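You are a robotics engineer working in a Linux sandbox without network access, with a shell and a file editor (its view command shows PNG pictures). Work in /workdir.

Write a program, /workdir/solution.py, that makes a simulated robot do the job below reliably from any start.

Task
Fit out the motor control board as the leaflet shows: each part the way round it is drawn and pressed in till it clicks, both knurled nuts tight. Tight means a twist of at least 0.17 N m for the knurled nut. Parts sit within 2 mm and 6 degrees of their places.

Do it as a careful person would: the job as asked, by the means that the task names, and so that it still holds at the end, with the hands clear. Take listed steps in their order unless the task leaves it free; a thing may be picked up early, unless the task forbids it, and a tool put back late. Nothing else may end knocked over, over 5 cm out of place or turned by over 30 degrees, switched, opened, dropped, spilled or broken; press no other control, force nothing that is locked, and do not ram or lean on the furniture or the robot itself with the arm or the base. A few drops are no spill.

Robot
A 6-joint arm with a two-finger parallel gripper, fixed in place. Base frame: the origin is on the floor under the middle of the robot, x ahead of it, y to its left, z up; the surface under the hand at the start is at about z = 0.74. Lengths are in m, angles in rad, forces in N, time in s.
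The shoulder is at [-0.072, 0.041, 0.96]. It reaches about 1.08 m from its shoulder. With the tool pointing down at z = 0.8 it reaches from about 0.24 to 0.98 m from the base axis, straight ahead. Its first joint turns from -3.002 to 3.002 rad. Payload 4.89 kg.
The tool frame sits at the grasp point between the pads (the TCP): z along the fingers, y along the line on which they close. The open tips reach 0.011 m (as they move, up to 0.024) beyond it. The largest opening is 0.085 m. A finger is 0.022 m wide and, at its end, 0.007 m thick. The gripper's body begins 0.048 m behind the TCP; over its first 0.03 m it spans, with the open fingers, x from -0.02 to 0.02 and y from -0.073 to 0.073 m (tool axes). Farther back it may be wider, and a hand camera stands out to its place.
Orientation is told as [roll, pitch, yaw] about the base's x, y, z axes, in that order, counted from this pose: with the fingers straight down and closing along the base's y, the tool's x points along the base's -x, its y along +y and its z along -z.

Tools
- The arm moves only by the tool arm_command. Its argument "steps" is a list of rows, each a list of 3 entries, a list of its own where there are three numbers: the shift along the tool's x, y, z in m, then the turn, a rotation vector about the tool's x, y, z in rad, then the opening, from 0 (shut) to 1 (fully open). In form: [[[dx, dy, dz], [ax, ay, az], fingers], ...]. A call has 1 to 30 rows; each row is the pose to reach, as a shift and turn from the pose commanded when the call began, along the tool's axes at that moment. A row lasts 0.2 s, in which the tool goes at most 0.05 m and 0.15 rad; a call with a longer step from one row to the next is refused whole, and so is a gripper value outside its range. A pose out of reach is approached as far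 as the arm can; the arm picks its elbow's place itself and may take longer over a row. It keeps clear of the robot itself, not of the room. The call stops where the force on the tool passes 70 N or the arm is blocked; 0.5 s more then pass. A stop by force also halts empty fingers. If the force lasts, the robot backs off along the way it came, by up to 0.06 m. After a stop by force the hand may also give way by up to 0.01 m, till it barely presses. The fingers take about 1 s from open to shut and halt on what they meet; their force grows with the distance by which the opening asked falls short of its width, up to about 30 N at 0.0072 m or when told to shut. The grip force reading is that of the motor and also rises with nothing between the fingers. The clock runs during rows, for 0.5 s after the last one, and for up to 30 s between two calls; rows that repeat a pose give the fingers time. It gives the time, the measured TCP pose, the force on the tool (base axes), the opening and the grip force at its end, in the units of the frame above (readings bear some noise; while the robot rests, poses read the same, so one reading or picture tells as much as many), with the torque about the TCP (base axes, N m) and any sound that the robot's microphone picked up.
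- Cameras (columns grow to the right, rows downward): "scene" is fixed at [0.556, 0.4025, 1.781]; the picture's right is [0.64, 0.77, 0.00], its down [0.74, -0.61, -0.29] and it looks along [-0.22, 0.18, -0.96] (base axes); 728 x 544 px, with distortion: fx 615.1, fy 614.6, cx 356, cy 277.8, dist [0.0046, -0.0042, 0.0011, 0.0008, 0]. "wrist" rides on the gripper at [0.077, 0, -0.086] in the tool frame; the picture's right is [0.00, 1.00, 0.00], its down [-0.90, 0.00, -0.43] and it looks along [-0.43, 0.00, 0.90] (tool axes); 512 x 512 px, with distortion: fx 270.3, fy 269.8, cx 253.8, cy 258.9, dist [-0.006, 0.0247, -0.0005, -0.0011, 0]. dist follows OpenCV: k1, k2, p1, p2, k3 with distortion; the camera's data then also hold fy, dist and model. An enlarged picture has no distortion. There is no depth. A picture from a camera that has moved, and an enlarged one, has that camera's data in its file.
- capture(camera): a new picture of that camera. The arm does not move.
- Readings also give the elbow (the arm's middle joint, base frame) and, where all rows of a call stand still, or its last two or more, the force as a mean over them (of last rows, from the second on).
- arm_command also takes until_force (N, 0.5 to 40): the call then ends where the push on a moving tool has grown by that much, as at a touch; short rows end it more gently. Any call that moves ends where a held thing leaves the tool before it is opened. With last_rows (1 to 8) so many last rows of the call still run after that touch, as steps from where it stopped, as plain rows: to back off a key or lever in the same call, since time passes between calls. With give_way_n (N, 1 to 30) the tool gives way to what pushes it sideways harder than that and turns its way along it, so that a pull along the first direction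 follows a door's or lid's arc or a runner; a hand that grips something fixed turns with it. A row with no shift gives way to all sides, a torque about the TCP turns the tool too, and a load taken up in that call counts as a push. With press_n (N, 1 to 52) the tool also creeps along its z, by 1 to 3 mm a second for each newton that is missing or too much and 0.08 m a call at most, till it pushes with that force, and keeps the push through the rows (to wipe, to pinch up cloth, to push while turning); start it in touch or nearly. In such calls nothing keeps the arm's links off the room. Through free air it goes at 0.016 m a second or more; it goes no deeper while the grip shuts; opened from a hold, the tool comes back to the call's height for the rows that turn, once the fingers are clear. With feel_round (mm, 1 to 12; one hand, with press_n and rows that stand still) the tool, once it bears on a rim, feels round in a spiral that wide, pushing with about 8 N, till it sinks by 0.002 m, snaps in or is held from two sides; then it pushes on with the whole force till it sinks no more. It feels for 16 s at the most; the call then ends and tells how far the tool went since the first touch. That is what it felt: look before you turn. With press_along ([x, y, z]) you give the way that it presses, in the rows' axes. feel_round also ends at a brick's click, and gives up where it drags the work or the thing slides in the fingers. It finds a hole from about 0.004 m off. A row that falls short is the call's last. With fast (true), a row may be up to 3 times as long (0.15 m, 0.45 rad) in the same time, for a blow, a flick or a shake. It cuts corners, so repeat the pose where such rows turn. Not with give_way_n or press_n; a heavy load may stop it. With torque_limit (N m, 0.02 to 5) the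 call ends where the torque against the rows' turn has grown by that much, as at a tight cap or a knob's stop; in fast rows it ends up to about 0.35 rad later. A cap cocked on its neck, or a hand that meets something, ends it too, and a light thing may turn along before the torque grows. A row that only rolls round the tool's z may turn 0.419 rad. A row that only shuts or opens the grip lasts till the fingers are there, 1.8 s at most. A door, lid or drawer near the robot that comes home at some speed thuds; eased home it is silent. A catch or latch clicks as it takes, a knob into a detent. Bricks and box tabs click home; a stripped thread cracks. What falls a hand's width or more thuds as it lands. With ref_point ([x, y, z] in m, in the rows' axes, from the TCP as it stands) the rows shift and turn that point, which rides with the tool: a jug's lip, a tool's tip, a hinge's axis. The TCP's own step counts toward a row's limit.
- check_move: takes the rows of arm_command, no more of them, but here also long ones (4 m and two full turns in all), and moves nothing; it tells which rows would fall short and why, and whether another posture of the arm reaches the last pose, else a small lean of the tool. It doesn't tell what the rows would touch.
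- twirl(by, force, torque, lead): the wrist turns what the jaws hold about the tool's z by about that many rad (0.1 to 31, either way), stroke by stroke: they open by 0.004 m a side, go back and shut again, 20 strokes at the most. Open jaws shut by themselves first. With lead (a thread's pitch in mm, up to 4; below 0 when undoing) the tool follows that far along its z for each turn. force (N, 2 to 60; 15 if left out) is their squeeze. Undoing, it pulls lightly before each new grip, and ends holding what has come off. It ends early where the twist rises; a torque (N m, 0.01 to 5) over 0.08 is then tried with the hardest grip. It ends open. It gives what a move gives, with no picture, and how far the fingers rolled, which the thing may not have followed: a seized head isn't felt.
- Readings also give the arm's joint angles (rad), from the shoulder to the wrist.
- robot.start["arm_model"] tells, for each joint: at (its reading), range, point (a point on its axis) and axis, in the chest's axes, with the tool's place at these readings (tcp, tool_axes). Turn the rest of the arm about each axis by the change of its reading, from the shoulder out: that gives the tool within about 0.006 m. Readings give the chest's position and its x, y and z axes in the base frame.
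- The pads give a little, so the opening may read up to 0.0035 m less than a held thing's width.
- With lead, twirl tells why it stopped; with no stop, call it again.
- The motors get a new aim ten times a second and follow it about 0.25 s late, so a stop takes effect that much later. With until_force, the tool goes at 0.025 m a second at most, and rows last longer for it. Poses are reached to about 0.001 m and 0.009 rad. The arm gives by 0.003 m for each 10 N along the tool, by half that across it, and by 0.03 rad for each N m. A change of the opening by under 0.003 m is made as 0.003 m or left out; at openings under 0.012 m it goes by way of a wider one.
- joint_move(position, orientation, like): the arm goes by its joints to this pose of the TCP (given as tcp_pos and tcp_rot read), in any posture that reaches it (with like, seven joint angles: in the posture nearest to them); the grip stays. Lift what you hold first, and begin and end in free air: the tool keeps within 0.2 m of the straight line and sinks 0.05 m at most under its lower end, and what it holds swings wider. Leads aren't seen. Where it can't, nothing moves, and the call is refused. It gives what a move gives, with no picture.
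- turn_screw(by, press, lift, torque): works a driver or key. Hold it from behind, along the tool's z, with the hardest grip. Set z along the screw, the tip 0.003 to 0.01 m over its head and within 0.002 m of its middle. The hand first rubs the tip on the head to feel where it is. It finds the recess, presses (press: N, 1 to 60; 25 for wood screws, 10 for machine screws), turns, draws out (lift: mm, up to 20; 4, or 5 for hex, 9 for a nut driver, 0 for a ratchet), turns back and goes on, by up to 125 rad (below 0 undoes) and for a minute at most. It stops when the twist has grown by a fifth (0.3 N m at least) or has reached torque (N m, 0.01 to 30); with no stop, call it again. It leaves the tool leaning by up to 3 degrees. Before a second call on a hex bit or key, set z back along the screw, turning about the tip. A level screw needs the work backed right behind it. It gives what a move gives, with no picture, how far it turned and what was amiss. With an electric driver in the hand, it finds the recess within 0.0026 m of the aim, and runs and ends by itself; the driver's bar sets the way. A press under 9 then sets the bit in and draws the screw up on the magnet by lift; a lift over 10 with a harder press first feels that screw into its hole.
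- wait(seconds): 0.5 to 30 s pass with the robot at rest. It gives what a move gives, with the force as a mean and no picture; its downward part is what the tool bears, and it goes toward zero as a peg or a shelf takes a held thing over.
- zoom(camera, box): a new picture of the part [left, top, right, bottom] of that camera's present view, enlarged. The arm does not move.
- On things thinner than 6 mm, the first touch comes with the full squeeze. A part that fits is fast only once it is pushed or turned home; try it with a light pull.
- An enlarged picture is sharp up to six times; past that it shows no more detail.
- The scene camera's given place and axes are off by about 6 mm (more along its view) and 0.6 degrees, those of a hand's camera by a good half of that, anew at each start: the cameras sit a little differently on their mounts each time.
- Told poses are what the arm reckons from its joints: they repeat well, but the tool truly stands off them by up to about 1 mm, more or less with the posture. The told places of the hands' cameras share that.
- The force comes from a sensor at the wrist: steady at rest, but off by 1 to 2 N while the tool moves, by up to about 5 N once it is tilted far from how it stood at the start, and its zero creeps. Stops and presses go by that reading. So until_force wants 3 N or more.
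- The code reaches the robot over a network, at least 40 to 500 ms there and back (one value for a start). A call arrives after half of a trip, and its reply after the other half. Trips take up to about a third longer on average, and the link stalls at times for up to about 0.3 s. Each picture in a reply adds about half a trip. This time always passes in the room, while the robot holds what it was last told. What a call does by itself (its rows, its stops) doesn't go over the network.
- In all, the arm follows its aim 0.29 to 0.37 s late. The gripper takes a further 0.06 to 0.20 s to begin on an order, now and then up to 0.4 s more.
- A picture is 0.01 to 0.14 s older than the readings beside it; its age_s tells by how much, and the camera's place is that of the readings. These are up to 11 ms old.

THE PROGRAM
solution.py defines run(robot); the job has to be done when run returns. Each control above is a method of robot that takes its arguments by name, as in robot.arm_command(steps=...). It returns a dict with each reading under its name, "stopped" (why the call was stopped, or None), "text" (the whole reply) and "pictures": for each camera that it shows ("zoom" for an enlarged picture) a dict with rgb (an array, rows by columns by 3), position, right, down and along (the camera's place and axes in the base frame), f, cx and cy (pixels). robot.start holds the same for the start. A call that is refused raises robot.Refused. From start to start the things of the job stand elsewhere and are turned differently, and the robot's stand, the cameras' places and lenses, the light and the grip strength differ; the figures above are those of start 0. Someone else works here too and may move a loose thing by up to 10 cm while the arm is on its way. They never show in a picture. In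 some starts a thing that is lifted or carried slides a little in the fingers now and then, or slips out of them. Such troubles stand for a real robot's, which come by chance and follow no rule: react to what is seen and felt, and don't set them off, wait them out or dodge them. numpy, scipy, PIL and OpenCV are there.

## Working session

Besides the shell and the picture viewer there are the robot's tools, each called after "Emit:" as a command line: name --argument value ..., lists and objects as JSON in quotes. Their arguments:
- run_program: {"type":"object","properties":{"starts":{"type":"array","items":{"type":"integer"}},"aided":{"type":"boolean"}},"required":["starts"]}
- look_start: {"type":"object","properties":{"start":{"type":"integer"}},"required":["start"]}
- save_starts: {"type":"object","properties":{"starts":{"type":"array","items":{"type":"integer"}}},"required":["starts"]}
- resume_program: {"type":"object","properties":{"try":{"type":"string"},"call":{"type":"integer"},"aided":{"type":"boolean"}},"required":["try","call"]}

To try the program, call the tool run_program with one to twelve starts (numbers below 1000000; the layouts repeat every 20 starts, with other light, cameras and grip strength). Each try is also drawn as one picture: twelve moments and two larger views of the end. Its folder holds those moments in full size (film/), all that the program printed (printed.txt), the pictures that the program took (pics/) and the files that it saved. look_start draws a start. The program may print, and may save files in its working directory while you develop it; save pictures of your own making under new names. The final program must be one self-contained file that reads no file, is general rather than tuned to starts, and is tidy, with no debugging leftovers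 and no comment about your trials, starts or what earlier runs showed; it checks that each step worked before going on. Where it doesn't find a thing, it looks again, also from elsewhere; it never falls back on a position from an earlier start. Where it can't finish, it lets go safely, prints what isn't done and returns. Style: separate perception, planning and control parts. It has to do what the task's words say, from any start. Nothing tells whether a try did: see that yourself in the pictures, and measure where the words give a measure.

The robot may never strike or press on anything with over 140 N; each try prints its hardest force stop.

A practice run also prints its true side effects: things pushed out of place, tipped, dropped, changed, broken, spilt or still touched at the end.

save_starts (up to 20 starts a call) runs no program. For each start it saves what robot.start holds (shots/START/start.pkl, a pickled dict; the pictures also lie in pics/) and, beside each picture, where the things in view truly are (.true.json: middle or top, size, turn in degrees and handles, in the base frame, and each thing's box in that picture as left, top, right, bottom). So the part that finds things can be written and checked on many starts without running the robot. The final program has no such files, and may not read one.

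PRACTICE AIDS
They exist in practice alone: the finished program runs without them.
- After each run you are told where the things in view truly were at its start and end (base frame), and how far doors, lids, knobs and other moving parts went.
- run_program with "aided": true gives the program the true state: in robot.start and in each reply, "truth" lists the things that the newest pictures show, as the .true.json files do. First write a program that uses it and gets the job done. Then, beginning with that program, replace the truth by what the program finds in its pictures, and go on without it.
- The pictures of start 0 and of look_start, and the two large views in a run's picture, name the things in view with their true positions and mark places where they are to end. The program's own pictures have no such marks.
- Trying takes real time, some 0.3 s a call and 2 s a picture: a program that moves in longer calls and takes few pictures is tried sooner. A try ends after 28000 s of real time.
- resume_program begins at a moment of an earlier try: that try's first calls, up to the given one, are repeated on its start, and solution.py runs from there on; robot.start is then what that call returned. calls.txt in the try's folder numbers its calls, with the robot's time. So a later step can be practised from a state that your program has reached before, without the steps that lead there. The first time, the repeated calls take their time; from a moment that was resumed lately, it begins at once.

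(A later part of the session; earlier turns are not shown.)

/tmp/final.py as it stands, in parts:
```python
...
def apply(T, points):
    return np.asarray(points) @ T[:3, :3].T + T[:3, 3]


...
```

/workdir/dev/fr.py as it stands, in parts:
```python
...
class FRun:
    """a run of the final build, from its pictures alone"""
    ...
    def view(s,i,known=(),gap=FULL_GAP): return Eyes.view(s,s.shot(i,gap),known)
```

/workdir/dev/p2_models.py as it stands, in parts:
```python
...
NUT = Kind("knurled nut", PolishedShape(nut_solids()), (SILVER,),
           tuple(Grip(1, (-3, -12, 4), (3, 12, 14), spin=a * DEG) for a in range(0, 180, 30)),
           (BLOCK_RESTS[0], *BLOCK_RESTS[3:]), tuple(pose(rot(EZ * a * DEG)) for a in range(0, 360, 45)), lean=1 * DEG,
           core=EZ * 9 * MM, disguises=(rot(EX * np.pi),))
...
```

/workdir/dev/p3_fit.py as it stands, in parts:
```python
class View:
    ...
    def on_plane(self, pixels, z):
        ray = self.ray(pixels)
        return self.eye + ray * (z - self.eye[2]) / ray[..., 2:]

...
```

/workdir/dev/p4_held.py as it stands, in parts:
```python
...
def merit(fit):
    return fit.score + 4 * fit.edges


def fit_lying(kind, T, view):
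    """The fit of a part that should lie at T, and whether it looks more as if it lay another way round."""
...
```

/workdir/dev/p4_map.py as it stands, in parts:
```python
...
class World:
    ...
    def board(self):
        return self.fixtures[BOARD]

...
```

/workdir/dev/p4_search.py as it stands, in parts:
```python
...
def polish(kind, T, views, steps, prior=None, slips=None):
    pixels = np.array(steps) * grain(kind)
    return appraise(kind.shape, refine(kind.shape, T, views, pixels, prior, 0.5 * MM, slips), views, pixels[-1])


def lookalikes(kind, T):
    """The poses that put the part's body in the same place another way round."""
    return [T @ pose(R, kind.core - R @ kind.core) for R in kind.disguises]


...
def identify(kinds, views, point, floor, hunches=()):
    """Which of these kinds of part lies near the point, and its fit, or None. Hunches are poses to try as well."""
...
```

```bash
cd /workdir/dev; cat p9_hand.py; cat p4_held.py; cat fr.py
```

```text
class Hand:
    """Takes a part, watches how it sits in the jaws, and lets it go. held is its pose in the tool's frame."""

    def __init__(self, arm, eyes, world):
        self.arm, self.eyes, self.world = arm, eyes, world
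        self.kind, self.held, self.width = None, None, 0.0

    @property
    def part(self):
        return self.arm.tool @ self.held

    def take(self, thing, move):
        arm, planned, space = self.arm, thing.T, Space(self.world)
        arm.set_gap_freely(space, move.opening)
        arm.travel(space, shifted(planned @ move.hold, move.back * STAND_OFF))
        try:
            for short in (10 * MM, 0):
                self._sight(thing, planned, short > 0, move.goal.turns_left < AS_IT_LIES)
                self._approach(thing, move, short)
            arm.set_gap(0)
            note('gripped', arm.gap * 1e3, move.width * 1e3, str(arm.force))
            least = 0.5 * move.width if move.goal.turns_left >= AS_IT_LIES else move.width - 3.5 * MM
            if not least < arm.gap < move.width + 2.5 * MM:
                thing.doubt = 5 * MM
                raise Trouble("the jaws did not close on the part")
        except Trouble:
            arm.set_gap(move.opening)
            arm.glide(shifted(planned @ move.hold, move.back * STAND_OFF), 8 * MM)
            raise
        off = apply(inv(thing.T @ move.hold), arm.measured()[:3, 3]) * [1, 0, 1]
        self.world.loose.remove(thing)
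        self.kind, self.width = thing.kind, arm.gap
        self._hold(inv(move.hold @ pose(p=off)))
        arm.follow([shifted(arm.tool, up * EZ) for up in (*np.arange(2, 13, 2) * MM, 20 * MM, 30 * MM, LIFT, LIFT)])
        if not self.holding():
            raise Trouble("the part slipped from the fingers")
        if move.goal.turns_left < AS_IT_LIES:
            self.watch(leeway=0.6 * MM)

    def _sight(self, thing, planned, from_afar, way_round_matters):
        """Makes sure that a part lies as the move was planned for, and corrects its pose.

        From near by, the fingers may shade the part too much for that; a toppled nut is too faint for one picture.
        """
        kind = thing.kind
        if kind is NUT and thing.T[2, 2] < 0.3:
            return
        view = self.eyes.view(self.eyes.shoot(thing.middle, kind.shape.radius + 12 * MM), self.world.known(thing))
        fit, turned = fit_lying(kind, thing.T, view)
        seen = evident(fit)
        if (turned and way_round_matters) if seen else (from_afar and fit.shown > 0.03):
            thing.doubt = 5 * MM
            raise Trouble("the part does not lie as it did")
        if not seen:
            return
        thing.T = pose(thing.T[:3, :3], fit.T[:3, 3]) if kind is NUT and thing.T[2, 2] > 0.995 else fit.T
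        moved = np.linalg.norm(thing.middle - apply(planned, kind.shape.middle))
        if moved > 3 * MM or angle_between(thing.T, planned) > 7 * DEG:
            thing.doubt = 2 * MM
            raise Trouble("the part has shifted")

    def _approach(self, thing, move, short):
        """Feels the way to just short of the hold, or to it; round a thin part the tips go right down to the ground."""
        arm, target = self.arm, thing.T @ move.hold
        ground = apply(thing.T, thing.kind.shape.corners)[:, 2].min()
        grazing = not short and abs(finger_boxes(move.width).at(target).lowest() - ground) < 1.3 * MM
        if grazing:
            target = shifted(target, 0.5 * MM * EZ)
        touched = arm.feel(shifted(target, move.back * short), 4)
        if touched and distance_between(arm.tool, target) > 2 * MM:
            thing.doubt = 2 * MM
            raise Trouble("the fingers met something")
        if grazing and not touched:
            arm.feel(shifted(target, -4.5 * MM * EZ), 3)
            note('graze', (arm.tool - target)[:3, 3])

    def _hold(self, held):
        self.held = held
        self.arm.load = Boxes.of(self.kind.shape.boxes).at(held)

    def holding(self):
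        return self.kind is not None and self.arm.gap > max(0.3 * self.width, 0.3 * MM)

    def watch(self, radius=0.0, leeway=0.2 * MM):
        """Takes a picture of the held part, corrects its pose in the jaws, and returns the shot."""
        kind = self.kind
        if not self.holding():
            raise Trouble("the part slipped from the fingers")
        middle = apply(self.part, kind.shape.middle * [1, 1, 0.5])
        shot = self.eyes.shoot(middle, max(radius, kind.shape.radius + 15 * MM))
        fit = fit_in_jaws(kind, self.part, self.eyes.view(shot, self.world.known()), shot.tool, shot.gap, leeway)
        held = inv(shot.tool) @ fit.T
        note('watch', apply(held, kind.shape.middle) - apply(self.held, kind.shape.middle), str(rotvec(held[:3, :3] @ self.held[:3, :3].T) / DEG))
        if fit.edges < 0.6:
            raise Trouble("the part does not sit in the jaws as it should")
        self._hold(held)
        return shot

    def carry(self, T):
        self.arm.travel(Space(self.world), T @ inv(self.held))

    def forget(self):
        self.kind, self.arm.load = None, Boxes.of([])

    def let_go(self, spare, way=EZ):
        """Opens the jaws and draws the hand back; returns the pose in which the part was left."""
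        arm, part = self.arm, self.arm.measured() @ self.held
        arm.set_gap(opened(self.width, spare))
        self.forget()
        arm.follow([shifted(arm.tool, way * s) for s in np.array([3, 7, 12, 20, 30, 42, 42]) * MM])
        return part

    def set_down(self, goal, blind=False):
        """Lowers the part onto the table till it touches, and leaves it there."""
        arm, kind = self.arm, self.kind
        self.carry(shifted(goal.T, LIFT * EZ))
        if not blind:
            self.watch()
        above = shifted(goal.T, 10 * MM * EZ) @ inv(self.held)
        touched = arm.feel(above, 5)
        free = arm.rest()
        if not touched:
            arm.feel(shifted(above, (-30 if blind else -13) * MM * EZ), 3)
        early = (self.part - goal.T)[2, 3]
        note('down', touched, early * 1e3, str(arm.force - free))
        if early > 6 * MM and not blind:
            self.world.spots = [spot for spot in self.world.spots if np.linalg.norm((spot - goal.T[:3, 3])[:2]) > 0.03]
            arm.shift(LIFT * EZ)
            raise Trouble("the spot is not free")
        arm.rest()
        arm.unload(free)
        self.let_go(8 * MM, unit(EZ - 0.5 * arm.tool[:3, 2]))
        thing = self.world.add(kind, goal.T)
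        thing.doubt = 5 * MM * (blind or abs(early) > 2 * MM)


class Fitter:
    """Puts the held part into its place on the board, or into a holder."""
    SEARCH = np.array([0, 1.3, -1.3, 2.4, -2.4]) * MM
    HARDEST_IN_GRIP, HARDEST, LIGHTLY = 30, 45, 7
    TIGHTENING = (0.24,) * 5 + (0.21, 0.19)

    def __init__(self, arm, eyes, world, hand):
        self.arm, self.eyes, self.world, self.hand = arm, eyes, world, hand
        self.kind, self.fixture, self.place = None, None, None

    @property
    def seat(self):
        return self.fixture.T @ self.place

    @property
    def entry(self):
        """How high the part stands over its seat when it begins to go in."""
        return (POST_TOP * MM - self.place[2, 3] if self.kind in (BRIDGE, NUT) else 0.0) - self.kind.shape.low[2]

    def fit(self, goal):
        """Returns the part's pose in the fixture's frame once it is home."""
        self.kind, self.fixture, self.place = self.hand.kind, goal.fixture, inv(goal.fixture.T) @ goal.T
        self.hand.carry(shifted(self.seat, HOVER * EZ))
        if self.kind is NUT:
            self._screw_on()
        elif self.kind is BRIDGE or self.fixture is not self.world.board:
            self._stand_in()
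        else:
            self._plug_in()
        return self.place

    def press_again(self, kind, place, T):
        """Presses on a part that stands at T, loose in its place on the board."""
        self.kind, self.fixture, self.place = kind, self.world.board, place
        self._press_from_above(apply(inv(self.seat) @ T, kind.shape.corners)[:, 2].max() - kind.shape.high[2])

    def _height(self):
        return (self.arm.measured() @ self.hand.held - self.seat)[2, 3]

    def _locate(self, shot):
        """Brings the fixture's pose up to date from a shot; tells whether it was seen."""
        known = self.world.known(self.fixture, *map(self.world.fixtures.get, MATS))
        held = [(self.kind.shape, self.hand.part)] if self.hand.kind else []
        level = self.world.table + (0 if self.fixture is self.world.board else HOLDER_TOP) * MM
        fit = fit_fixture_closely(self.fixture, self.eyes.view(shot, known + held), level)
        note('fixture', fit, (fit.T @ self.place - self.seat)[:3, 3])
        if fit.edges > 0.55:
            self.fixture.T = fit.T
        return fit.edges > 0.55

    def _aim(self):
        """The part's pose in its seat; where the hand has no room for that, tipped a little as a socket allows."""
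        hand = self.hand
        axis, tip = self.arm.tool[:3, 1], apply(self.seat, self.kind.shape.low[2] * EZ)
        for degrees in (0, 2, -2, 4, -4, 6, -6):
            T = pose(p=tip) @ pose(rot(axis * degrees * DEG)) @ pose(p=-tip) @ self.seat
            if Space(self.world).room(T @ inv(hand.held), hand_boxes(hand.width), strain=30)[0] > -0.5 * MM:
                return T
        raise Trouble("the part sits too far askew in the jaws")

    def _line_up(self, aside):
        """Brings the part to just above its seat, by what the camera shows of both."""
        arm, hand = self.arm, self.hand
        for tries in range(4):
            if not self._locate(hand.watch(55 * MM)) and not tries and not aside:
                self.world.board.doubt = 1 * MM
                raise Trouble(f"the {self.fixture.kind.name} does not lie as it did")
            if self.kind is NUT:
                self.place = pose(rot(EZ * yaw_of(inv(self.fixture.T) @ hand.part)), self.place[:3, 3])
            sight = unit((self.seat[:3, 3] - apply(arm.tool, MOUNT[:3, 3])) * [1, 1, 0])
            above = shifted(self._aim(), (self.entry + 3 * MM) * EZ + aside * sight)
            off = distance_between(above, hand.part) + 0.05 * angle_between(above, hand.part)
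            if off > 8 * MM:
                arm.glide(shifted(above, 7 * MM * EZ) @ inv(hand.held), 10 * MM, 0)
            if arm.glide(above @ inv(hand.held), 3 * MM, settle=2, until_force=6) or off < 1.5 * MM:
                return

    def _push(self, most, height, deepest):
        """Pushes down harder and harder, yielding sideways; tells whether there was a click.

        It gives up where the part bears on a rim, sinks deeper than its seat, or takes the most force.
        """
        arm = self.arm
        free, heard = arm.rest(), len(arm.sounds)
        arm.feel(shifted(arm.tool, (deepest - height()) * EZ), 3)
        arm.rest()
        first = height()
        for _ in range(40):
            push = arm.force - free
            note('  press', height() * 1e3, str(push), arm.sounds[-1])
            on_rim = first > self.entry - 1 * MM and push[2] > 18 and first - height() < 0.6 * MM and self.hand.kind
            if "snap" in "".join(arm.sounds[heard:]) or on_rim or push[2] > most or height() < deepest + 0.5 * MM:
                break
            arm.shift(push * [0.35, 0.35, 0] * arm.GIVE - 1.3 * MM * EZ, settle=2)
        arm.unload(free)
        return "snap" in "".join(arm.sounds[heard:])

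    def _gauge(self, highest):
        """How high the camera shows the part, at its higher end, over its seat; None if it is not seen there."""
        shot = self.eyes.shoot(apply(self.seat, self.kind.shape.middle), max(45 * MM, self.kind.shape.radius + 15 * MM))
        if self.fixture is self.world.board:
            self._locate(shot)
        fit = fit_over_seat(self.kind, self.seat, self.eyes.view(shot, self.world.known()), (0, highest / 2, highest))
        return fit and (fit.T - self.seat)[2, 3] + max(abs(fit.T[2, 0]) - 2 * DEG, 0) * self.kind.shape.high[0]

    def _back_out(self):
        self.arm.shift((self.entry + 4 * MM - min(self._height(), 0)) * EZ, 3 * MM, settle=1)

    def _leave(self, height):
        """Gives up on a part that has been let go over its seat, so that it is looked for and taken anew."""
        self.world.add(self.kind, shifted(self.seat, (height or 0) * EZ)).doubt = 2 * MM
        raise Trouble(f"the {self.kind.name} is not home")

    def _plug_in(self):
        for aside in self.SEARCH:
            self._line_up(aside)
            clicked = self._push(self.HARDEST_IN_GRIP, self._height, -2.5 * MM)
            height = 0.0 if clicked else self._gauge(self.entry) if self._height() < self.entry - 1.5 * MM else None
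            if height is not None and height < self.entry - 1.5 * MM:
                break
            self._back_out()
        else:
            raise Trouble("the socket was not found")
        self.hand.let_go(5 * MM)
        height = self._gauge(self.entry)
        for _ in range(2):
            if height is not None and (height > 1.7 * MM or not clicked):
                with suppress(Trouble):
                    clicked = self._press_from_above(height) or clicked
                height = self._gauge(self.entry)
        if not (clicked if height is None else height < (3 if clicked else 1.2) * MM):
            self._leave(height)

    def _press_from_above(self, height):
        """Presses the part home with the shut finger tips."""
        arm, corners = self.arm, self.kind.shape.corners
        top = corners[corners[:, 2] > corners[:, 2].max() - 0.5 * MM]
        point = (top.min(0) + top.max(0)) / 2 * [1, 0.5, 1] + finger_tip(0) * EZ
        tools = [self.seat @ pose(rot(EZ * a * DEG) @ DOWN, point) for a in (90, 270, 0, 180, 45, 135, 225, 315)]
        space, hand = Space(self.world), hand_boxes(0)
        room = np.minimum(*(space.room([shifted(tool, up * EZ) for tool in tools], hand, 4 * MM)
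                            for up in (0, 25 * MM)))
        note('press room', room.max() * 1e3)
        if room.max() < -1 * MM:
            raise Trouble(f"there is no room to press on the {self.kind.name}")
        tool = tools[room.argmax()]
        space.boxes += Thing(self.kind, shifted(self.seat, height * EZ)).boxes()
        arm.travel(space, shifted(tool, 35 * MM * EZ))
        arm.set_gap(0)
        arm.glide(shifted(tool, (height + 4 * MM) * EZ), 6 * MM, settle=0)
        clicked = self._push(self.HARDEST, lambda: (arm.measured() - tool)[2, 3], -4 * MM)
        arm.shift(40 * MM * EZ, 10 * MM)
        arm.set_gap(40 * MM)
        return clicked

    def _stand_in(self):
        for aside in self.SEARCH * (0.6 if self.kind is BRIDGE else 1):
            self._line_up(aside)
            self._push(self.LIGHTLY, self._height, -1.5 * MM)
            if self._height() < 2.2 * MM:
                break
            self._back_out()
        else:
            raise Trouble("the part does not go in")
        self.hand.let_go(5 * MM)
        height = self._gauge(self.entry)
        if height is None or height > 1.8 * MM:
            self._leave(height)

    def _screw_on(self):
        arm = self.arm
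        for aside in self.SEARCH * 0.6:
            self._line_up(aside)
            self._push(3, self._height, 0)
            if self._height() < self.entry - 3 * MM:
                break
            self._back_out()
        else:
            raise Trouble("the nut does not go onto its post")
        for again in (False, True):
            tight, grip = self._tighten(), arm.tool
            self.hand.let_go(12 * MM)
            height = self._gauge(6 * MM)
            if tight and (height or 0) < 3 * MM:
                return
            if not tight and (height is None or height > 4.5 * MM):
                self._leave(height)
            if again or arm.feel(grip):
                raise Stuck("a nut does not screw down tight")

    def _tighten(self):
        """Twirls the nut down its post; tells whether the twist rose to the torque asked for."""
        for torque in self.TIGHTENING:
            text = self.arm.twirl(by=25, force=15, torque=torque, lead=1.0)
            note('twirl', self._height() * 1e3, text[text.find('fingers rolled'):].replace('\n', ' / ')[:300])
            if self.arm.gap < self.hand.width:
                break
            if "rose to the torque" in text:
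                return True
        return False


def judge(kind, T, view, steps, information):
    """The fit of a part in one close view, starting from a pose that is known that well."""
    pixels = np.array(steps) * grain(kind)
    return appraise(kind.shape, refine(kind.shape, T, [view], pixels, (T, information), 1e-6), [view], pixels[-1])


def merit(fit):
    return fit.score + 4 * fit.edges


def fit_lying(kind, T, view):
    """The fit of a part that should lie at T, and whether it looks more as if it lay another way round."""
    information = stiffness(np.array([1.5, 1.5, 0.4]) * MM, [0.008, 0.008, 0.04])
    fit = judge(kind, T, view, (4, 2.5, 1.5, 1), information)
    others = [judge(kind, other, view, (2.5, 1.5, 1), information) for other in lookalikes(kind, fit.T)[:7]]
    note('sight', fit, (fit.T - T)[:3, 3], angle_between(fit.T, T) / DEG, max([merit(o) for o in others], default=0) - merit(fit))
    return fit, any(merit(other) > merit(fit) + 0.5 for other in others)


def evident(fit):
    """Whether a fit of a lying part leaves no doubt that it is there."""
    return fit.edges > 0.66 and fit.colour > 0.6


def level_edge_support(kind, T, view):
    """How well the picture bears out those edges of a held part that a slide in the jaws would displace."""
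    pixel = 1.3 * grain(kind)
    edges = Edges(kind.shape, T, view.around(apply(T, kind.shape.middle), kind.shape.radius + 9 * pixel, pixel))
    edges.weight = edges.weight * edges.across[:, 1] ** 2
    return edges.support()


def fit_in_jaws(kind, T, view, tool, gap, leeway):
    """The fit of a held part that was at T, to within the leeway.

    One picture tells little of depth and of a turn between the pads, so these are kept unless the part has slid.
    """
    middle = apply(T, kind.shape.middle)
    sight, closing = unit(middle - view.eye), tool[:3, 1]
    firmly = stiffness(leeway * np.array([1, 0.6, 0.4]), leeway * np.array([33, 13, 33]),
                       pose(np.c_[np.cross(closing, sight), closing, sight]))
    still = judge(kind, T, view, (2.2, 1.5, 1, 1), firmly)
    moved = np.linalg.norm(apply(still.T, kind.shape.middle) - middle)
    if moved < 3 * leeway and level_edge_support(kind, still.T, view) > 0.6:
        note('  steady', still)
        return still

    def worth(fit):
        slide = np.linalg.norm(apply(fit.T, kind.shape.middle) - middle)
        return merit(fit) - 2.5 * angle_between(fit.T, T) - 40 * slide

    pivot = apply(tool, (finger_tip(gap) - 4 * MM) * EZ)
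    loosely = (stiffness(np.array([1.2, 1.2, 3]) * MM, 1)
               + stiffness(np.array([1, 0.5 * MM, 1]), [0.03, 0.08, 0.03], tool))
    fits = []
    for sag, turn in itertools.product(np.array([-3.5, 0, 3.5, 7, 11]) * MM, np.arange(-36, 37, 12) * DEG):
        R = rot(closing * turn)
        fits.append(judge(kind, pose(R, pivot - R @ pivot - sag * EZ) @ T, view, (3.5, 2.2), loosely))
    fits = [judge(kind, fit.T, view, (2.2, 1.5, 1, 1), loosely) for fit in sorted(fits, key=worth)[-5:]]
    slid = max(fits, key=worth)
    note('  steady', still, 'slid', slid)
    return slid if worth(slid) > worth(still) - 0.15 else still


def fit_over_seat(kind, seat, view, heights):
    """The fit of a part that stands in a seat, at about one of these heights over it; None if it is not seen there."""
    information = stiffness(np.array([0.4, 0.4, 3]) * MM, [0.03, 0.03, 0.02], seat)
    fits = [judge(kind, shifted(seat, height * EZ), view, (3, 2, 1.4, 1), information) for height in heights]
    note('  gauge', *[(fit, (inv(seat) @ fit.T)[:3, 3]) for fit in sorted(fits, key=merit)[-1:]])
    half = max(heights) / 2
    fits = [fit for fit in fits if convincing(fit) and fit.edges > 0.7 and angle_between(fit.T, seat) < 8 * DEG
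            and np.all(np.abs((inv(seat) @ fit.T)[:3, 3] - half * EZ) < [2 * MM, 2 * MM, half + 2.5 * MM])]
    return max(fits, key=merit, default=None)


def steadied(view, board):
    """The view with its camera moved so that it shows the board just where that is taken to lie."""
    fit = refine(BOARD.shape, board, [view], np.array([1.5, 1, 0.6, 0.4, 0.3]) * MM,
                 (board, stiffness(2 * MM, 0.006)), 1e-6)
    back = board @ inv(fit.T)
    return View(view.rgb, back @ view.camera, view.f, *view.centre, [(shape, back @ T) for shape, T in view.hand])


def fit_mounted(kind, seat, views):
    """The fit of a part that was put into a seat, and may have been knocked askew since."""
    information = stiffness(np.array([1.5, 1.5, 2]) * MM, [0.1, 0.1, 0.03], seat)
    knocks = [pose(rot(axis * 10 * DEG), 2 * MM * EZ) for axis in (EX, -EX, EY, -EY)] + [pose(p=4 * MM * EZ)]
    pixels = np.array([0.6, 0.45, 0.3, 0.3]) * MM
    fits = [refine(kind.shape, T, views, pixels, (T, information), 0.2 * MM) for T in seat @ [np.eye(4), *knocks]]
    return max((appraise(kind.shape, fit, views, pixels[-1]) for fit in fits), key=merit)


def fit_fixture_closely(fixture, view, height):
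    """The fit in a close view of the board or a holder, which lies level at this height.

    A holder's long edges are easily taken for one another, so it is also tried shifted across them.
    """
    shape, T = fixture.kind.shape, flat_pose([*fixture.T[:2, 3], height], yaw_of(fixture.T))
    information = stiffness(np.array([1.5, 1.5, 0.5]) * MM, [0.002, 0.002, 0.005])
    starts = [(T, (1, 0.6, 0.4, 0.25))]
    if fixture.kind is not BOARD:
        starts += [(T @ pose(p=across * MM * EY), (0.4, 0.25, 0.25)) for across in (0, -1.5, 1.5, -3, 3)]
    fits = [refine(shape, start, [view], np.array(steps) * MM, (start, information), 1e-6) for start, steps in starts]
    fits = [appraise(shape, fit, [view], 0.25 * MM) for fit in fits]
    return max(fits, key=lambda fit: merit(fit) - 0.1 * distance_between(fit.T, T) / MM)
exec(open('/workdir/dev/e.py').read())
import json
class FRun:
    """a run of the final build, from its pictures alone"""
    def __init__(s,name,x,y,deg):
        s.dir=f'/workdir/runs/{name}'; num=lambda f:int(os.path.basename(f).split('_')[0])
        s.files={num(f):f for f in sorted(glob.glob(s.dir+'/pics/*_zoom.png'),key=num)}; s.ids=list(s.files)
        cachef=f'/tmp/cal_{name}.pkl'
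        if os.path.exists(cachef): s.mount,s.gains,s.board=pickle.load(open(cachef,'rb')); return
        k=next(k for k in range(len(s.ids)) if np.allclose(s.shot(s.ids[k]).tool,s.shot(s.ids[k+1]).tool,atol=4e-4))
        fly=s.ids[:k-4]; boards=[i for i in s.ids[k-4:k]]
        s.mount,s.gains=MOUNT,balance([s.shot(i).rgb for i in fly if i not in boards])
        s.mount,s.board=calibrate(MOUNT,flat_pose([x,y,.74],deg*DEG),[s.view(i) for i in boards],[s.view(i,gap=.05) for i in s.ids[k:k+2]],.05)
        pickle.dump((s.mount,s.gains,s.board),open(cachef,'wb'))
    def shot(s,i,gap=FULL_GAP):
        j=json.load(open(s.files[i][:-4]+'.json'))
        return Shot(np.array(Image.open(s.files[i]).convert('RGB')),camera_pose(j)@inv(MOUNT),(j['f'],j['cx'],j['cy']),gap)
    def view(s,i,known=(),gap=FULL_GAP): return Eyes.view(s,s.shot(i,gap),known)
```

```bash
cd /workdir/dev; cat p8_survey.py; grep -n -i "nut" /workdir/runs/038_start126/printed.txt | head -40; grep -n PATIENCE p*.py; ls /workdir/runs/038_start126/ ; ls /workdir/runs/038_start126/pics | sed -n '1,3p'; cat pics.py
```

```text
class Survey:
    """Finds the fixtures and the loose parts, and keeps the world up to date."""
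    ABOVE_ALL = 0.29

    def __init__(self, arm, eyes, world):
        self.arm, self.eyes, self.world = arm, eyes, world
        self.shots, self.map = [], None

    def find_fixtures(self):
        world = self.world
        self._glimpse()
        for margin in (0.15, 0.17, 0.25):
            self._fly_over(margin)
            self.eyes.gains = balance([shot.rgb for shot in self.shots])
            self._place_fixtures(BOARD, *MATS, LEAFLET)
            if len(world.fixtures) == 4 and not self._unseen(0.1).any():
                break
        if BOARD not in world.fixtures or LEAFLET not in world.fixtures:
            raise Trouble("the board and its leaflet were not found")
        self._calibrate()
        self._place_fixtures(*MATS, LEAFLET)

    def find_fixtures_again(self):
        self.world.board.doubt, self.shots = 0.0, []
        self._fly_over(0.17)
        self._place_fixtures(BOARD, *MATS, LEAFLET)

    def _glimpse(self):
        """Finds board and mats roughly with the scene camera, swinging the arm aside if it hides them."""
        start = self.arm.tool
        for swing in (-35, 35, -70, 70, None):
            view = self.eyes.scene()
            self.map = TableMap([view], view.on_plane(view.centre, self.world.table), 0.75, self.world.table)
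            self._fit_fixtures(BOARD, *MATS)
            if BOARD in self.world.fixtures:
                return
            if swing is None:
                raise Trouble("the board was not found")
            with suppress(Trouble):
                aside = pose(p=SHOULDER_POINT) @ pose(rot(EZ * swing * DEG)) @ pose(p=-SHOULDER_POINT) @ start
                self.arm.travel(Space(self.world, headroom=self.ABOVE_ALL), aside)

    def _fit_fixtures(self, *kinds):
        world = self.world
        for kind in kinds:
            self.map.expect(world.known(*[world.fixtures.get(other) for other in kinds[kinds.index(kind):]]))
            allowed = self.map.distance(world.board.T[:3, 3]) < 0.28 if kind is LEAFLET else True
            fit = self.map.find_fixture(kind, allowed)
            if fit:
                world.fixtures[kind] = Thing(kind, fit.T, (kind is LEAFLET) * (8 if fit.edges > 0.8 else 25) * MM)
        self.map.expect(world.known())

    def _place_fixtures(self, *kinds):
        world = self.world
        self.map = TableMap([self.eyes.view(shot) for shot in self.shots], world.board.T[:3, 3], 0.72, world.table)
        self._fit_fixtures(*kinds)
        world.clutter = self.map.boxes(self.map.clutter() & ~self.map.near(self._work_things(), 0.02), 0.07)

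    def _work_things(self):
        return [thing for kind, thing in self.world.fixtures.items() if kind is not LEAFLET]

    def _unseen(self, margin):
        """The cells round the work that no shot has shown from above."""
        cells = self.map.near(self._work_things(), margin) & (self.map.distance(SHOULDER_POINT) < 1.08)
        for shot in self.shots:
            view = View(shot.rgb, shot.tool @ self.eyes.mount, *shot.lens)
            cells &= ~view.shows(self.map.points, 12) | (self.map.distance(view.eye) > 0.33)
        return cells

    def _fly_over(self, margin):
        """Takes shots from high up till the table round the work is covered."""
        centres = self.map.near(self._work_things(), margin - 0.09)
        headroom = 0.1 if LEAFLET in self.world.fixtures else self.ABOVE_ALL
        for _ in range(24):
            gain = ndimage.uniform_filter(self._unseen(margin) * 1.0, int(0.32 / self.map.PITCH), mode="constant")
            gain *= centres * (1 - 0.6 * self.map.distance(self.arm.tool[:3, 3]).clip(0, 1))
            if gain.max() < 0.008:
                return
            point = self.map.points[self.map.peaks(gain, 0, 1)[0]]
            centres &= self.map.distance(point) > 0.06
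            self.shots += self.eyes.look(point, 0.21, 0.42, lean=5, headroom=headroom)

    def _calibrate(self):
        eyes, arm, world = self.eyes, self.arm, self.world
        boards = eyes.look(apply(world.board.T, 0.02 * EZ), 0.115, 0.25, 4, lean=25)
        if len(boards) < 2:
            raise Trouble("the board cannot be looked at closely")
        arm.set_gap(0.05)
        arm.rest()
        pads = [eyes.shoot(apply(arm.tool, [0, s * (arm.gap / 2 + 3 * MM), finger_tip(arm.gap) - 18 * MM]), 28 * MM)
                for s in (-1, 1)]
        eyes.mount, world.board.T = calibrate(MOUNT, world.board.T, [eyes.view(shot) for shot in boards],
                                              [eyes.view(shot) for shot in pads], arm.gap)
        world.table = world.board.T[2, 3]
        arm.set_gap(FULL_GAP)

    def find_parts(self, kinds, margins=(0.16, 0.16, 0.3)):
        """Looks for the missing parts of these kinds, each time afresh and farther out."""
        for margin in margins:
            if not set(kinds) & set(self.world.missing()):
                return
            if not self.shots:
                self._fly_over(margin)
                self._place_fixtures()
            self.shots = []
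            allowed = self.map.near(self._work_things(), margin) & ~self.map.clutter()
            self._follow_hints(self.map, kinds, allowed & self._fence_table() if margin > 0.16 else allowed)

    def _fence_table(self):
        """Reckons with tall furniture beyond the table's edge; returns the cells that lie well within it."""
        beyond = self.map.beyond()
        self.world.clutter += self.map.boxes(beyond & (self.map.distance(SHOULDER_POINT) > 0.55), self.ABOVE_ALL)
        return ~ndimage.binary_dilation(beyond, np.ones((19, 19)))

    def look_again(self, thing):
        """Finds anew a part that may not lie as it was thought to."""
        self.world.loose.remove(thing)
        if not self.inspect(thing.middle, [thing.kind], [thing.T]):
            self.find_near(thing.middle, thing.kind)

    def check_round(self, point, reach=0.15):
        """Looks whether the loose parts round a point still lie as they did, and finds anew those that do not."""
        world = self.world
        for thing in [thing for thing in world.loose if np.linalg.norm((thing.middle - point)[:2]) < reach]:
            for shot in () if thing.doubt else self.eyes.look(thing.middle, thing.kind.shape.radius + 16 * MM, 0.19):
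                fit, _ = fit_lying(thing.kind, thing.T, self.eyes.view(shot, world.known(thing)))
                if not evident(fit) or distance_between(fit.T, thing.T) > 3 * MM:
                    self.look_again(thing)

    def find_near(self, point, kind):
        """Looks for a part that was last at this point, from near by at first."""
        world = self.world
        for reach, distance, lean in ((0.06, 0.24, 5), (0.14, 0.32, 5), (0.14, 0.32, 22)):
            if kind not in world.missing():
                return
            reach += kind.shape.radius
            shots = self.eyes.look(np.r_[point[:2], world.table + 0.01], reach, distance, 1 if reach < 0.1 else 2, lean)
            if shots:
                table = TableMap([self.eyes.view(shot) for shot in shots], point, reach + 0.1, world.table)
                self._follow_hints(table, [kind], table.distance(point) < reach)
        self.find_parts([kind], (0.16, 0.3))

    def _follow_hints(self, table, kinds, allowed):
        """Inspects the places where a map shows the colours of missing parts."""
        world = self.world
        table.expect(world.known())
        behind = apply(inv(world.fixtures[LEAFLET].T), table.points)[..., 1]
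        allowed = allowed & table.table_top() & (behind < (WALL - 15) * MM)
        for kind in sorted(kinds, key=lambda kind: -kind.shape.area):
            misses = 0
            while kind in world.missing() and misses < 3:
                point = table.hint(kind, allowed)
                if point is None:
                    break
                alike = [other for other in world.missing() if (other is BRIDGE) == (kind is BRIDGE)]
                thing = self.inspect(point, alike)
                if thing is None:
                    misses += 1
                    allowed &= table.distance(point) > 0.8 * kind.shape.radius
                elif np.linalg.norm(thing.middle - point) < 10 * MM:
                    allowed &= table.distance(point) > 10 * MM
                table.expect(world.known())

    def inspect(self, point, kinds, hunches=()):
        """Looks closely at a point; the part that lies there is added to the world and returned."""
        world, shots = self.world, []
        radius = max(kind.shape.radius for kind in kinds) + 16 * MM
        for count in (3, 2):
            shots = self.eyes.look(point, radius, 0.19 if radius < 0.05 else 0.24, count, taken=shots) + shots[:1]
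            views = [self.eyes.view(shot, world.known()) for shot in shots]
            if sum(strange_area(view, point) for view in views) <= 60 * MM ** 2 * len(views):
                note("nothing at", point)
                return None
            found = identify(kinds, views, point, world.table, hunches)
            note("inspect", point, len(shots), found and (found[0].name, found[1]))
            if found:
                return world.add(found[0], found[1].T)
        return None

    def review_board(self):
        """Looks at the plugged parts from several sides; returns, by number, the poses of those that are not home."""
        world, amiss = self.world, {}
        for side in (-1, 1):
            shots = self.eyes.look(apply(world.board.T, np.array([45 * side, 0, SEAT]) * MM), 0.075, 0.22, 3)
            views = [steadied(self.eyes.view(shot, world.known()), world.board.T) for shot in shots]
            for number, place in world.seated.items():
                kind, seat = PLACES[number][0], world.board.T @ place
                if len(views) > 1 and side * place[0, 3] > 0 and kind not in (BRIDGE, NUT):
                    fit = fit_mounted(kind, seat, [view.amid(world.known(number)) for view in views])
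                    note('review', number, kind.name, fit, (inv(seat) @ fit.T)[:3, 3], str(rotvec((inv(seat) @ fit.T)[:3, :3]) / DEG))
                    askew = angle_between(fit.T, seat) > 5 * DEG or distance_between(fit.T, seat) > 1.8 * MM
                    if fit.shown > 0.7 and (askew or fit.edges < 0.45):
                        amiss[number] = fit.T
        return amiss

    def free_spots(self):
        """Points on bare table in easy reach where a part can be turned over, the handiest first."""
        table, world = self.map, self.world
        table.expect(world.known())
        bare = table.table_top() & ~table.clutter() & (table.strange() < 0.5) & ~table.near(world.fixtures.values(), 0)
        room = ndimage.distance_transform_edt(bare) * table.PITCH
        merit = 3 * np.minimum(room, 0.09) - 0.3 * table.distance(world.board.T[:3, 3])
        merit -= np.maximum(np.abs(table.distance(SHOULDER_POINT) - 0.56) - 0.08, 0)
        cells = table.peaks(np.where(room > 0.035, merit, -np.inf), 0.055, 10)
        return [np.r_[table.points[cell][:2], world.table] for cell in cells if room[cell] > 0.035]
6:Trouble with the knurled nut: the part slipped from the fingers.
7:Trouble with the knurled nut: the part does not lie as it did.
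8:Trouble with the knurled nut: the part does not lie as it did.
9:Trouble with the knurled nut: the part does not lie as it did.
10:Trouble with the knurled nut: the part does not lie as it did.
11:Trouble with the knurled nut: the part does not lie as it did.
12:Trouble with the knurled nut: the knurled nut is not home.
13:Trouble with the knurled nut: the jaws did not close on the part.
14:Trouble with the knurled nut: the part slipped from the fingers.
15:Trouble with the knurled nut: the part has shifted.
16:Trouble with the knurled nut: the jaws did not close on the part.
17:Trouble with the knurled nut: the jaws did not close on the part.
18:Trouble with the knurled nut: the part slipped from the fingers.
19:Trouble with the knurled nut: the part has shifted.
20:Trouble with the knurled nut: the jaws did not close on the part.
21:Trouble with the knurled nut: the part slipped from the fingers.
22:Trouble with the knurled nut: there is no way to take the knurled nut.
23:Trouble with the knurled nut: there is no way to take the knurled nut.
24:Trouble with the knurled nut: there is no way to take the knurled nut.
25:Trouble with the knurled nut: there is no way to take the knurled nut.
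26:Trouble with the knurled nut: there is no way to take the knurled nut.
27:Trouble with the knurled nut: there is no way to take the knurled nut.
28:Trouble with the knurled nut: there is no way to take the knurled nut.
29:Trouble with the knurled nut: there is no way to take the knurled nut.
30:Trouble with the knurled nut: there is no way to take the knurled nut.
31:Trouble with the knurled nut: there is no way to take the knurled nut.
32:Trouble with the knurled nut: there is no way to take the knurled nut.
33:Trouble with the knurled nut: there is no way to take the knurled nut.
34:Trouble with the knurled nut: there is no way to take the knurled nut.
35:Trouble with the knurled nut: there is no way to take the knurled nut.
36:Trouble with the knurled nut: there is no way to take the knurled nut.
37:Trouble with the knurled nut: there is no way to take the knurled nut.
38:Trouble with the knurled nut: there is no way to take the knurled nut.
39:Trouble with the knurled nut: there is no way to take the knurled nut.
40:Trouble with the knurled nut: there is no way to take the knurled nut.
41:Trouble with the knurled nut: there is no way to take the knurled nut.
42:Trouble with the knurled nut: there is no way to take the knurled nut.
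44:Not fitted: knurled nut.
p7_arm.py:34:    PATIENCE = 6000
p7_arm.py:41:        self.deadline = robot.start["clock"] + self.PATIENCE
calls.txt
film
film.png
pics
printed.txt
solution.py
000_scene.json
000_scene.png
000_wrist.json
import glob,cv2,numpy as np,sys
run,lo,hi=sys.argv[1],int(sys.argv[2]),int(sys.argv[3]); size=int(sys.argv[4]) if len(sys.argv)>4 else 200
num=lambda x:int(x.split('/')[-1].split('_')[0])
f=[x for x in sorted(glob.glob(f'/workdir/runs/{run}/pics/*.png'),key=num) if lo<=num(x)<=hi]; print(len(f))
cols=1600//size
ims=[cv2.putText(cv2.resize(cv2.imread(x),(size,size),interpolation=cv2.INTER_AREA),str(num(x)),(2,14),0,.5,(0,255,255),1) for x in f]
ims+=[ims[0]*0]*(-len(ims)%cols)
cv2.imwrite(sys.argv[5] if len(sys.argv)>5 else '/tmp/a.png',np.vstack([np.hstack(ims[i:i+cols]) for i in range(0,len(ims),cols)]))
```

```bash
cd /workdir/dev; export OMP_NUM_THREADS=1; cat > t_n126.py <<'E'
exec(open('/workdir/dev/fr.py').read())
import sys
r=FRun('038_start126',0.638,0.435,-90); table=r.board[2,3]
def aim(i):
    v=r.view(i); h,w=v.rgb.shape[:2]; return v.on_plane(np.array([w/2,h/2]),table+.012)
ids=[i for i in r.ids if 1286<=i<=1392]
print([(i,np.round(aim(i)[:2]*1e3).astype(int).tolist()) for i in ids])
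groups=[([1306,1310],1312),([1317,1321],1324),([1374,1379],1381)]
for (lo,hi),s in groups:
    g=[i for i in ids if lo<=i<=hi]; pt=np.mean([aim(i) for i in g],0); vs=[r.view(i) for i in g]
    f=identify([NUT],vs,pt,table); print(g,'=>',f and (f[1],f[1].T[2,2],f[1].T[:3,3]))
    if f:
        T=f[1].T
        for L in [T]+lookalikes(NUT,T):
            p=polish(NUT,L,vs,(3.5,2.5,2,1.4,1)); print('   ',p.score,p.edges,p.colour,merit(p),p.T[2,2],apply(p.T,NUT.shape.corners)[:,2].min()-table)
        ft,t=fit_lying(NUT,T,r.view(s)); print('  sight',ft,t)
E
timeout 200 python3 t_n126.py 2>&1 | cut -c1-1800; grep -n -A14 "^def nut\|^NUT" p2_models.py; python3 pics.py 038_start126 1306 1324 200
```

```text
[(1286, [647, 220]), (1291, [641, 260]), (1293, [658, 230]), (1296, [654, 232]), (1298, [657, 228]), (1301, [660, 231]), (1306, [659, 231]), (1308, [659, 228]), (1310, [661, 230]), (1312, [659, 230]), (1317, [658, 231]), (1319, [659, 227]), (1321, [662, 229]), (1324, [661, 229]), (1329, [664, 225]), (1331, [680, 611]), (1333, [528, 783]), (1336, [771, 62]), (1338, [530, 59]), (1341, [770, 439]), (1343, [531, 416]), (1345, [765, 710]), (1348, [663, 231]), (1352, [661, 226]), (1355, [659, 230]), (1357, [661, 228]), (1362, [661, 226]), (1364, [657, 228]), (1367, [661, 231]), (1369, [662, 229]), (1374, [661, 230]), (1376, [659, 230]), (1379, [659, 228]), (1381, [659, 228]), (1383, [658, 228]), (1387, [674, 250]), (1389, [623, 452]), (1392, [630, 426])]
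[1306, 1308, 1310] => (Fit(T=array([[ 0.16,  0.99, -0.02,  0.66],
       [-0.99,  0.16,  0.01,  0.23],
       [ 0.01,  0.02,  1.  ,  0.74],
       [ 0.  ,  0.  ,  0.  ,  1.  ]]), slips=array([[ 0.,  0.,  0.],
       [-0.,  0.,  0.],
       [ 0., -0., -0.]]), information=array([[11641385.52,    11241.98,    19752.45,    -5290.03,   133352.12,     -244.24],
       [   11241.98, 11642513.62,   -29283.23,  -136343.96,     4293.81,    -4448.45],
       [   19752.45,   -29283.23, 10304225.62,     6770.1 ,    15774.69,      914.56],
       [   -5290.03,  -136343.96,     6770.1 ,   140426.89,    -1223.37,     3450.96],
       [  133352.12,     4293.81,    15774.69,    -1223.37,   140756.06,    -1906.26],
       [    -244.24,    -4448.45,      914.56,     3450.96,    -1906.26,    15678.8 ]]), score=np.float64(6.689265360800451), edges=np.float64(0.7511162111480288), colour=np.float64(2.654418404543323), shown=np.float64(1.3871762234248386)), np.float64(0.9997439656830802), array([0.66, 0.23, 0.74]))
    6.690882567535777 0.751455487754548 2.655458760514429 9.696704518553968 0.9997723656890012 0.0027533997867980053
    6.518816311231056 0.7123457506716976 2.745568188938728 9.368199313917847 -0.999989826384537 0.006467910332533133
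[p0 c0 t0] sight fit(s6.28 c2.76 e0.70 sh1.26 [659.49 229.6  743.32] tilt 0) [-0.16  0.47  0.31] 1.85 1.29
  sight Fit(T=array([[ 0.18,  0.98, -0.  ,  0.66],
       [-0.98,  0.18, -0.  ,  0.23],
       [-0.  ,  0.  ,  1.  ,  0.74],
       [ 0.  ,  0.  ,  0.  ,  1.  ]]), slips=array([[-0.,  0.,  0.]]), information=array([[ 2.06e+09,  2.59e+07,  8.65e+08, -1.71e+05,  1.01e+07, -3.88e+04],
       [ 2.59e+07,  1.92e+09, -1.34e+08, -9.22e+06,  1.64e+05, -2.57e+05],
       [ 8.65e+08, -1.34e+08,  4.04e+08,  5.77e+05,  3.96e+06,  6.85e+03],
       [-1.71e+05, -9.22e+06,  5.77e+05,  8.51e+04,  2.45e+03,  1.46e+03],
       [ 1.01e+07,  1.64e+05,  3.96e+06,  2.45e+03,  1.09e+05, -4.66e+01],
       [-3.88e+04, -2.57e+05,  6.85e+03,  1.46e+03, -4.66e+01,  5.09e+03]]), score=np.float64(6.283456038934716), edges=np.float64(0.7035429525764593), colour=np.float64(2.7579132301989002), shown=np.float64(1.2569381362112957)) True
[1317, 1319, 1321] => (Fit(T=array([[ 0.46, -0.89, -0.02,  0.66],
       [ 0.89,  0.46,  0.  ,  0.23],
       [ 0.01, -0.02,  1.  ,  0.74],
       [ 0.  ,  0.  ,  0.  ,  1.  ]]), slips=array([[ 0.,  0.,  0.],
       [-0.,  0.,  0.],
       [ 0., -0., -0.]]), information=array([[11634804.23,     8259.88,    23555.61,     -596.42,   131179.62,    -1124.55],
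       [    8259.88, 11654496.08,   -19827.99,  -138258.3 ,     1255.56,    -2419.92],
       [   23555.61,   -19827.99, 10311274.38,     2302.74,    16522.47,     -115.23],
       [    -596.42,  -138258.3 ,     2302.74,   141156.53,     -354.34,     1749.26],
       [  131179.62,     1255.56,    16522.47,     -354.34,   140245.14,     -375.28],
       [   -1124.55,    -2419.92,     -115.23,     1749.26,     -375.28,    14806.22]]), score=np.float64(6.630286784254975), edges=np.float64(0.7307433748465597), colour=np.float64(2.665098247481814), shown=np.float64(1.3900606441513688)), np.float64(0.999776387339574), array([0.66, 0.23, 0.74]))
    6.6496478214438755 0.7372463768671486 2.6650423976328845 9.59863332891247 0.9997633283122397 0.0025721127983794334
    6.494662918517351 0.6990789488394413 2.764061679614946 9.290978713875116 -0.9999897741090794 0.00632532118616691
[p0 c0 t0] sight fit(s6.46 c2.75 e0.75 sh1.27 [659.77 228.03 742.96] tilt 1) [ 0.16 -1.24  0.09] 1.83 0.65
  sight Fit(T=array([[ 0.49, -0.87, -0.02,  0.66],
       [ 0.87,  0.49,  0.  ,  0.23],
       [ 0.01, -0.02,  1.  ,  0.74],
       [ 0.  ,  0.  ,  0.  ,  1.  ]]), slips=array([[ 0., -0.,  0.]]), information=array([[ 1.99e+09,  8.75e+05, -9.41e+08,  8.42e+04,  9.49e+06,  3.03e+04],
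       [ 8.75e+05,  1.93e+09,  8.78e+07, -9.16e+06, -8.01e+04,  2.31e+05],
       [-9.41e+08,  8.78e+07,  4.76e+08, -4.37e+05, -4.11e+06, -4.17e+03],
       [ 8.42e+04, -9.16e+06, -4.37e+05,  8.94e+04,  2.95e+03,  1.21e+03],
       [ 9.49e+06, -8.01e+04, -4.11e+06,  2.95e+03,  1.18e+05, -1.94e+02],
       [ 3.03e+04,  2.31e+05, -4.17e+03,  1.21e+03, -1.94e+02,  6.62e+03]]), score=np.float64(6.463208183632091), edges=np.float64(0.7462334593076776), colour=np.float64(2.7459402170752094), shown=np.float64(1.2656970405153993)) True
[1374, 1376, 1379] => (Fit(T=array([[-0.97,  0.24, -0.02,  0.66],
       [-0.24, -0.97,  0.01,  0.23],
       [-0.01,  0.01,  1.  ,  0.74],
       [ 0.  ,  0.  ,  0.  ,  1.  ]]), slips=array([[ 0., -0.,  0.],
       [ 0.,  0.,  0.],
       [-0.,  0., -0.]]), information=array([[11638227.28,   -19772.67,   -24652.03,    -2224.81,   133151.44,    -2370.22],
       [  -19772.67, 11637274.92,   -24298.35,  -138377.55,    -1697.77,     -960.27],
       [  -24652.03,   -24298.35, 10301266.01,    -7358.07,     2779.81,      -18.07],
       [   -2224.81,  -138377.55,    -7358.07,   136273.88,     2185.61,     1700.73],
       [  133151.44,    -1697.77,     2779.81,     2185.61,   141174.2 ,    -1085.84],
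       [   -2370.22,     -960.27,      -18.07,     1700.73,    -1085.84,    12835.72]]), score=np.float64(6.6491079340092), edges=np.float64(0.7258503940675745), colour=np.float64(2.696298208091771), shown=np.float64(1.3882032960218524)), np.float64(0.9998525780397401), array([0.66, 0.23, 0.74]))
    6.635143539009553 0.7218741494545128 2.6971959469338738 9.522640136827604 0.9998413318898863 0.0025604780404464567
    6.469324420626945 0.6840363945244516 2.7872144298529458 9.205469998724752 -0.9999303192894994 0.006289152407290222
[p0 c0 t0] sight fit(s6.67 c2.79 e0.79 sh1.26 [659.06 228.94 743.49] tilt 1) [-0.99  0.17  0.69] 0.51 0.27
  sight Fit(T=array([[-0.97,  0.24, -0.02,  0.66],
       [-0.24, -0.97,  0.01,  0.23],
       [-0.01,  0.02,  1.  ,  0.74],
       [ 0.  ,  0.  ,  0.  ,  1.  ]]), slips=array([[-0.,  0.,  0.]]), information=array([[ 1.99e+09,  2.92e+07,  5.46e+08, -4.24e+05,  9.87e+06,  2.29e+05],
       [ 2.92e+07,  1.96e+09,  7.73e+08, -9.10e+06,  5.04e+05, -3.98e+05],
       [ 5.46e+08,  7.73e+08,  4.77e+08, -3.39e+06,  2.64e+06, -7.98e+04],
       [-4.24e+05, -9.10e+06, -3.39e+06,  1.06e+05, -1.52e+04,  1.63e+03],
       [ 9.87e+06,  5.04e+05,  2.64e+06, -1.52e+04,  1.01e+05, -1.41e+03],
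       [ 2.29e+05, -3.98e+05, -7.98e+04,  1.63e+03, -1.41e+03,  5.81e+03]]), score=np.float64(6.6717234010663065), edges=np.float64(0.7865740984374083), colour=np.float64(2.7906163979096354), shown=np.float64(1.262314803839561)) False
68:def nut_solids():
69-    solids = [tube(circle(0, 0, d, 24), circle(0, 0, 7.5, 24), *z, MIRROR)
70-              for d, z in ((24.1, (4, 14)), (13.4, (0, 4)))]
71-    return [Solid([(q, m if np.ptp(q[:, 2]) else SILVER, bevel) for q, m, bevel in s.faces], s.bounds) for s in solids]
72-
73-
74-PCB_TOP, SOCKET_HEIGHT, MAT_TOP, HOLDER_TOP = 14.0, 8.7, 8.0, 16.4
75-SEAT, SHOULDER, POST_TOP = PCB_TOP + SOCKET_HEIGHT, PCB_TOP + 32.2, PCB_TOP + 50
76-WALL = 212.0  # how far behind the front foot of the leaflet the wall is taken to be
77-COLUMNS = (-68, -36, -4, 28)
78-POSTS = ((-90, 6), (50, 6))
79-FUSE_PADS = ((YELLOW, -8), (SKY, 19), (RED, 46))
80-FUSE_HOLDERS, RADIO_HOLDER = ((-79.5, -68), (-22, -68), (35.5, -68)), (55, 67)
81-
82-
--
231:NUT = Kind("knurled nut", PolishedShape(nut_solids()), (SILVER,),
232-           tuple(Grip(1, (-3, -12, 4), (3, 12, 14), spin=a * DEG) for a in range(0, 180, 30)),
233-           (BLOCK_RESTS[0], *BLOCK_RESTS[3:]), tuple(pose(rot(EZ * a * DEG)) for a in range(0, 360, 45)), lean=1 * DEG,
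234-           core=EZ * 9 * MM, disguises=(rot(EX * np.pi),))
235-BOARD = Kind("board", Shape(board_solids()), (PCB, BLACK))
236-MATS = [Kind(f"{side} mat", Shape(solids), (MAT,), disguises=[rot(EZ * k * np.pi / 2) for k in (1, 2, 3)])
237-        for side, solids in (("left", left_mat_solids()), ("right", right_mat_solids()))]
238-LEAFLET = Kind("leaflet", Shape(leaflet_solids()), disguises=())
239-LEAFLET_FOOT = Shape([decal(rectangle(0, 0, 520, 56), 0, WOOD), decal(rectangle(0, 20, 420, 40), 1, CARD)])
240-
241-# The leaflet's steps in their order: each part with its place on the board. The models above
242-# are built the way round in which the leaflet draws them.
243-STEPS = [[(kind, pose(p=np.array(place) * MM)) for kind, place in step] for step in (
244-    [(DRIVER, (x, 6, SEAT)) for x in COLUMNS],
245-    [(TERMINAL, (x, 44, SEAT)) for x in COLUMNS],
8
```

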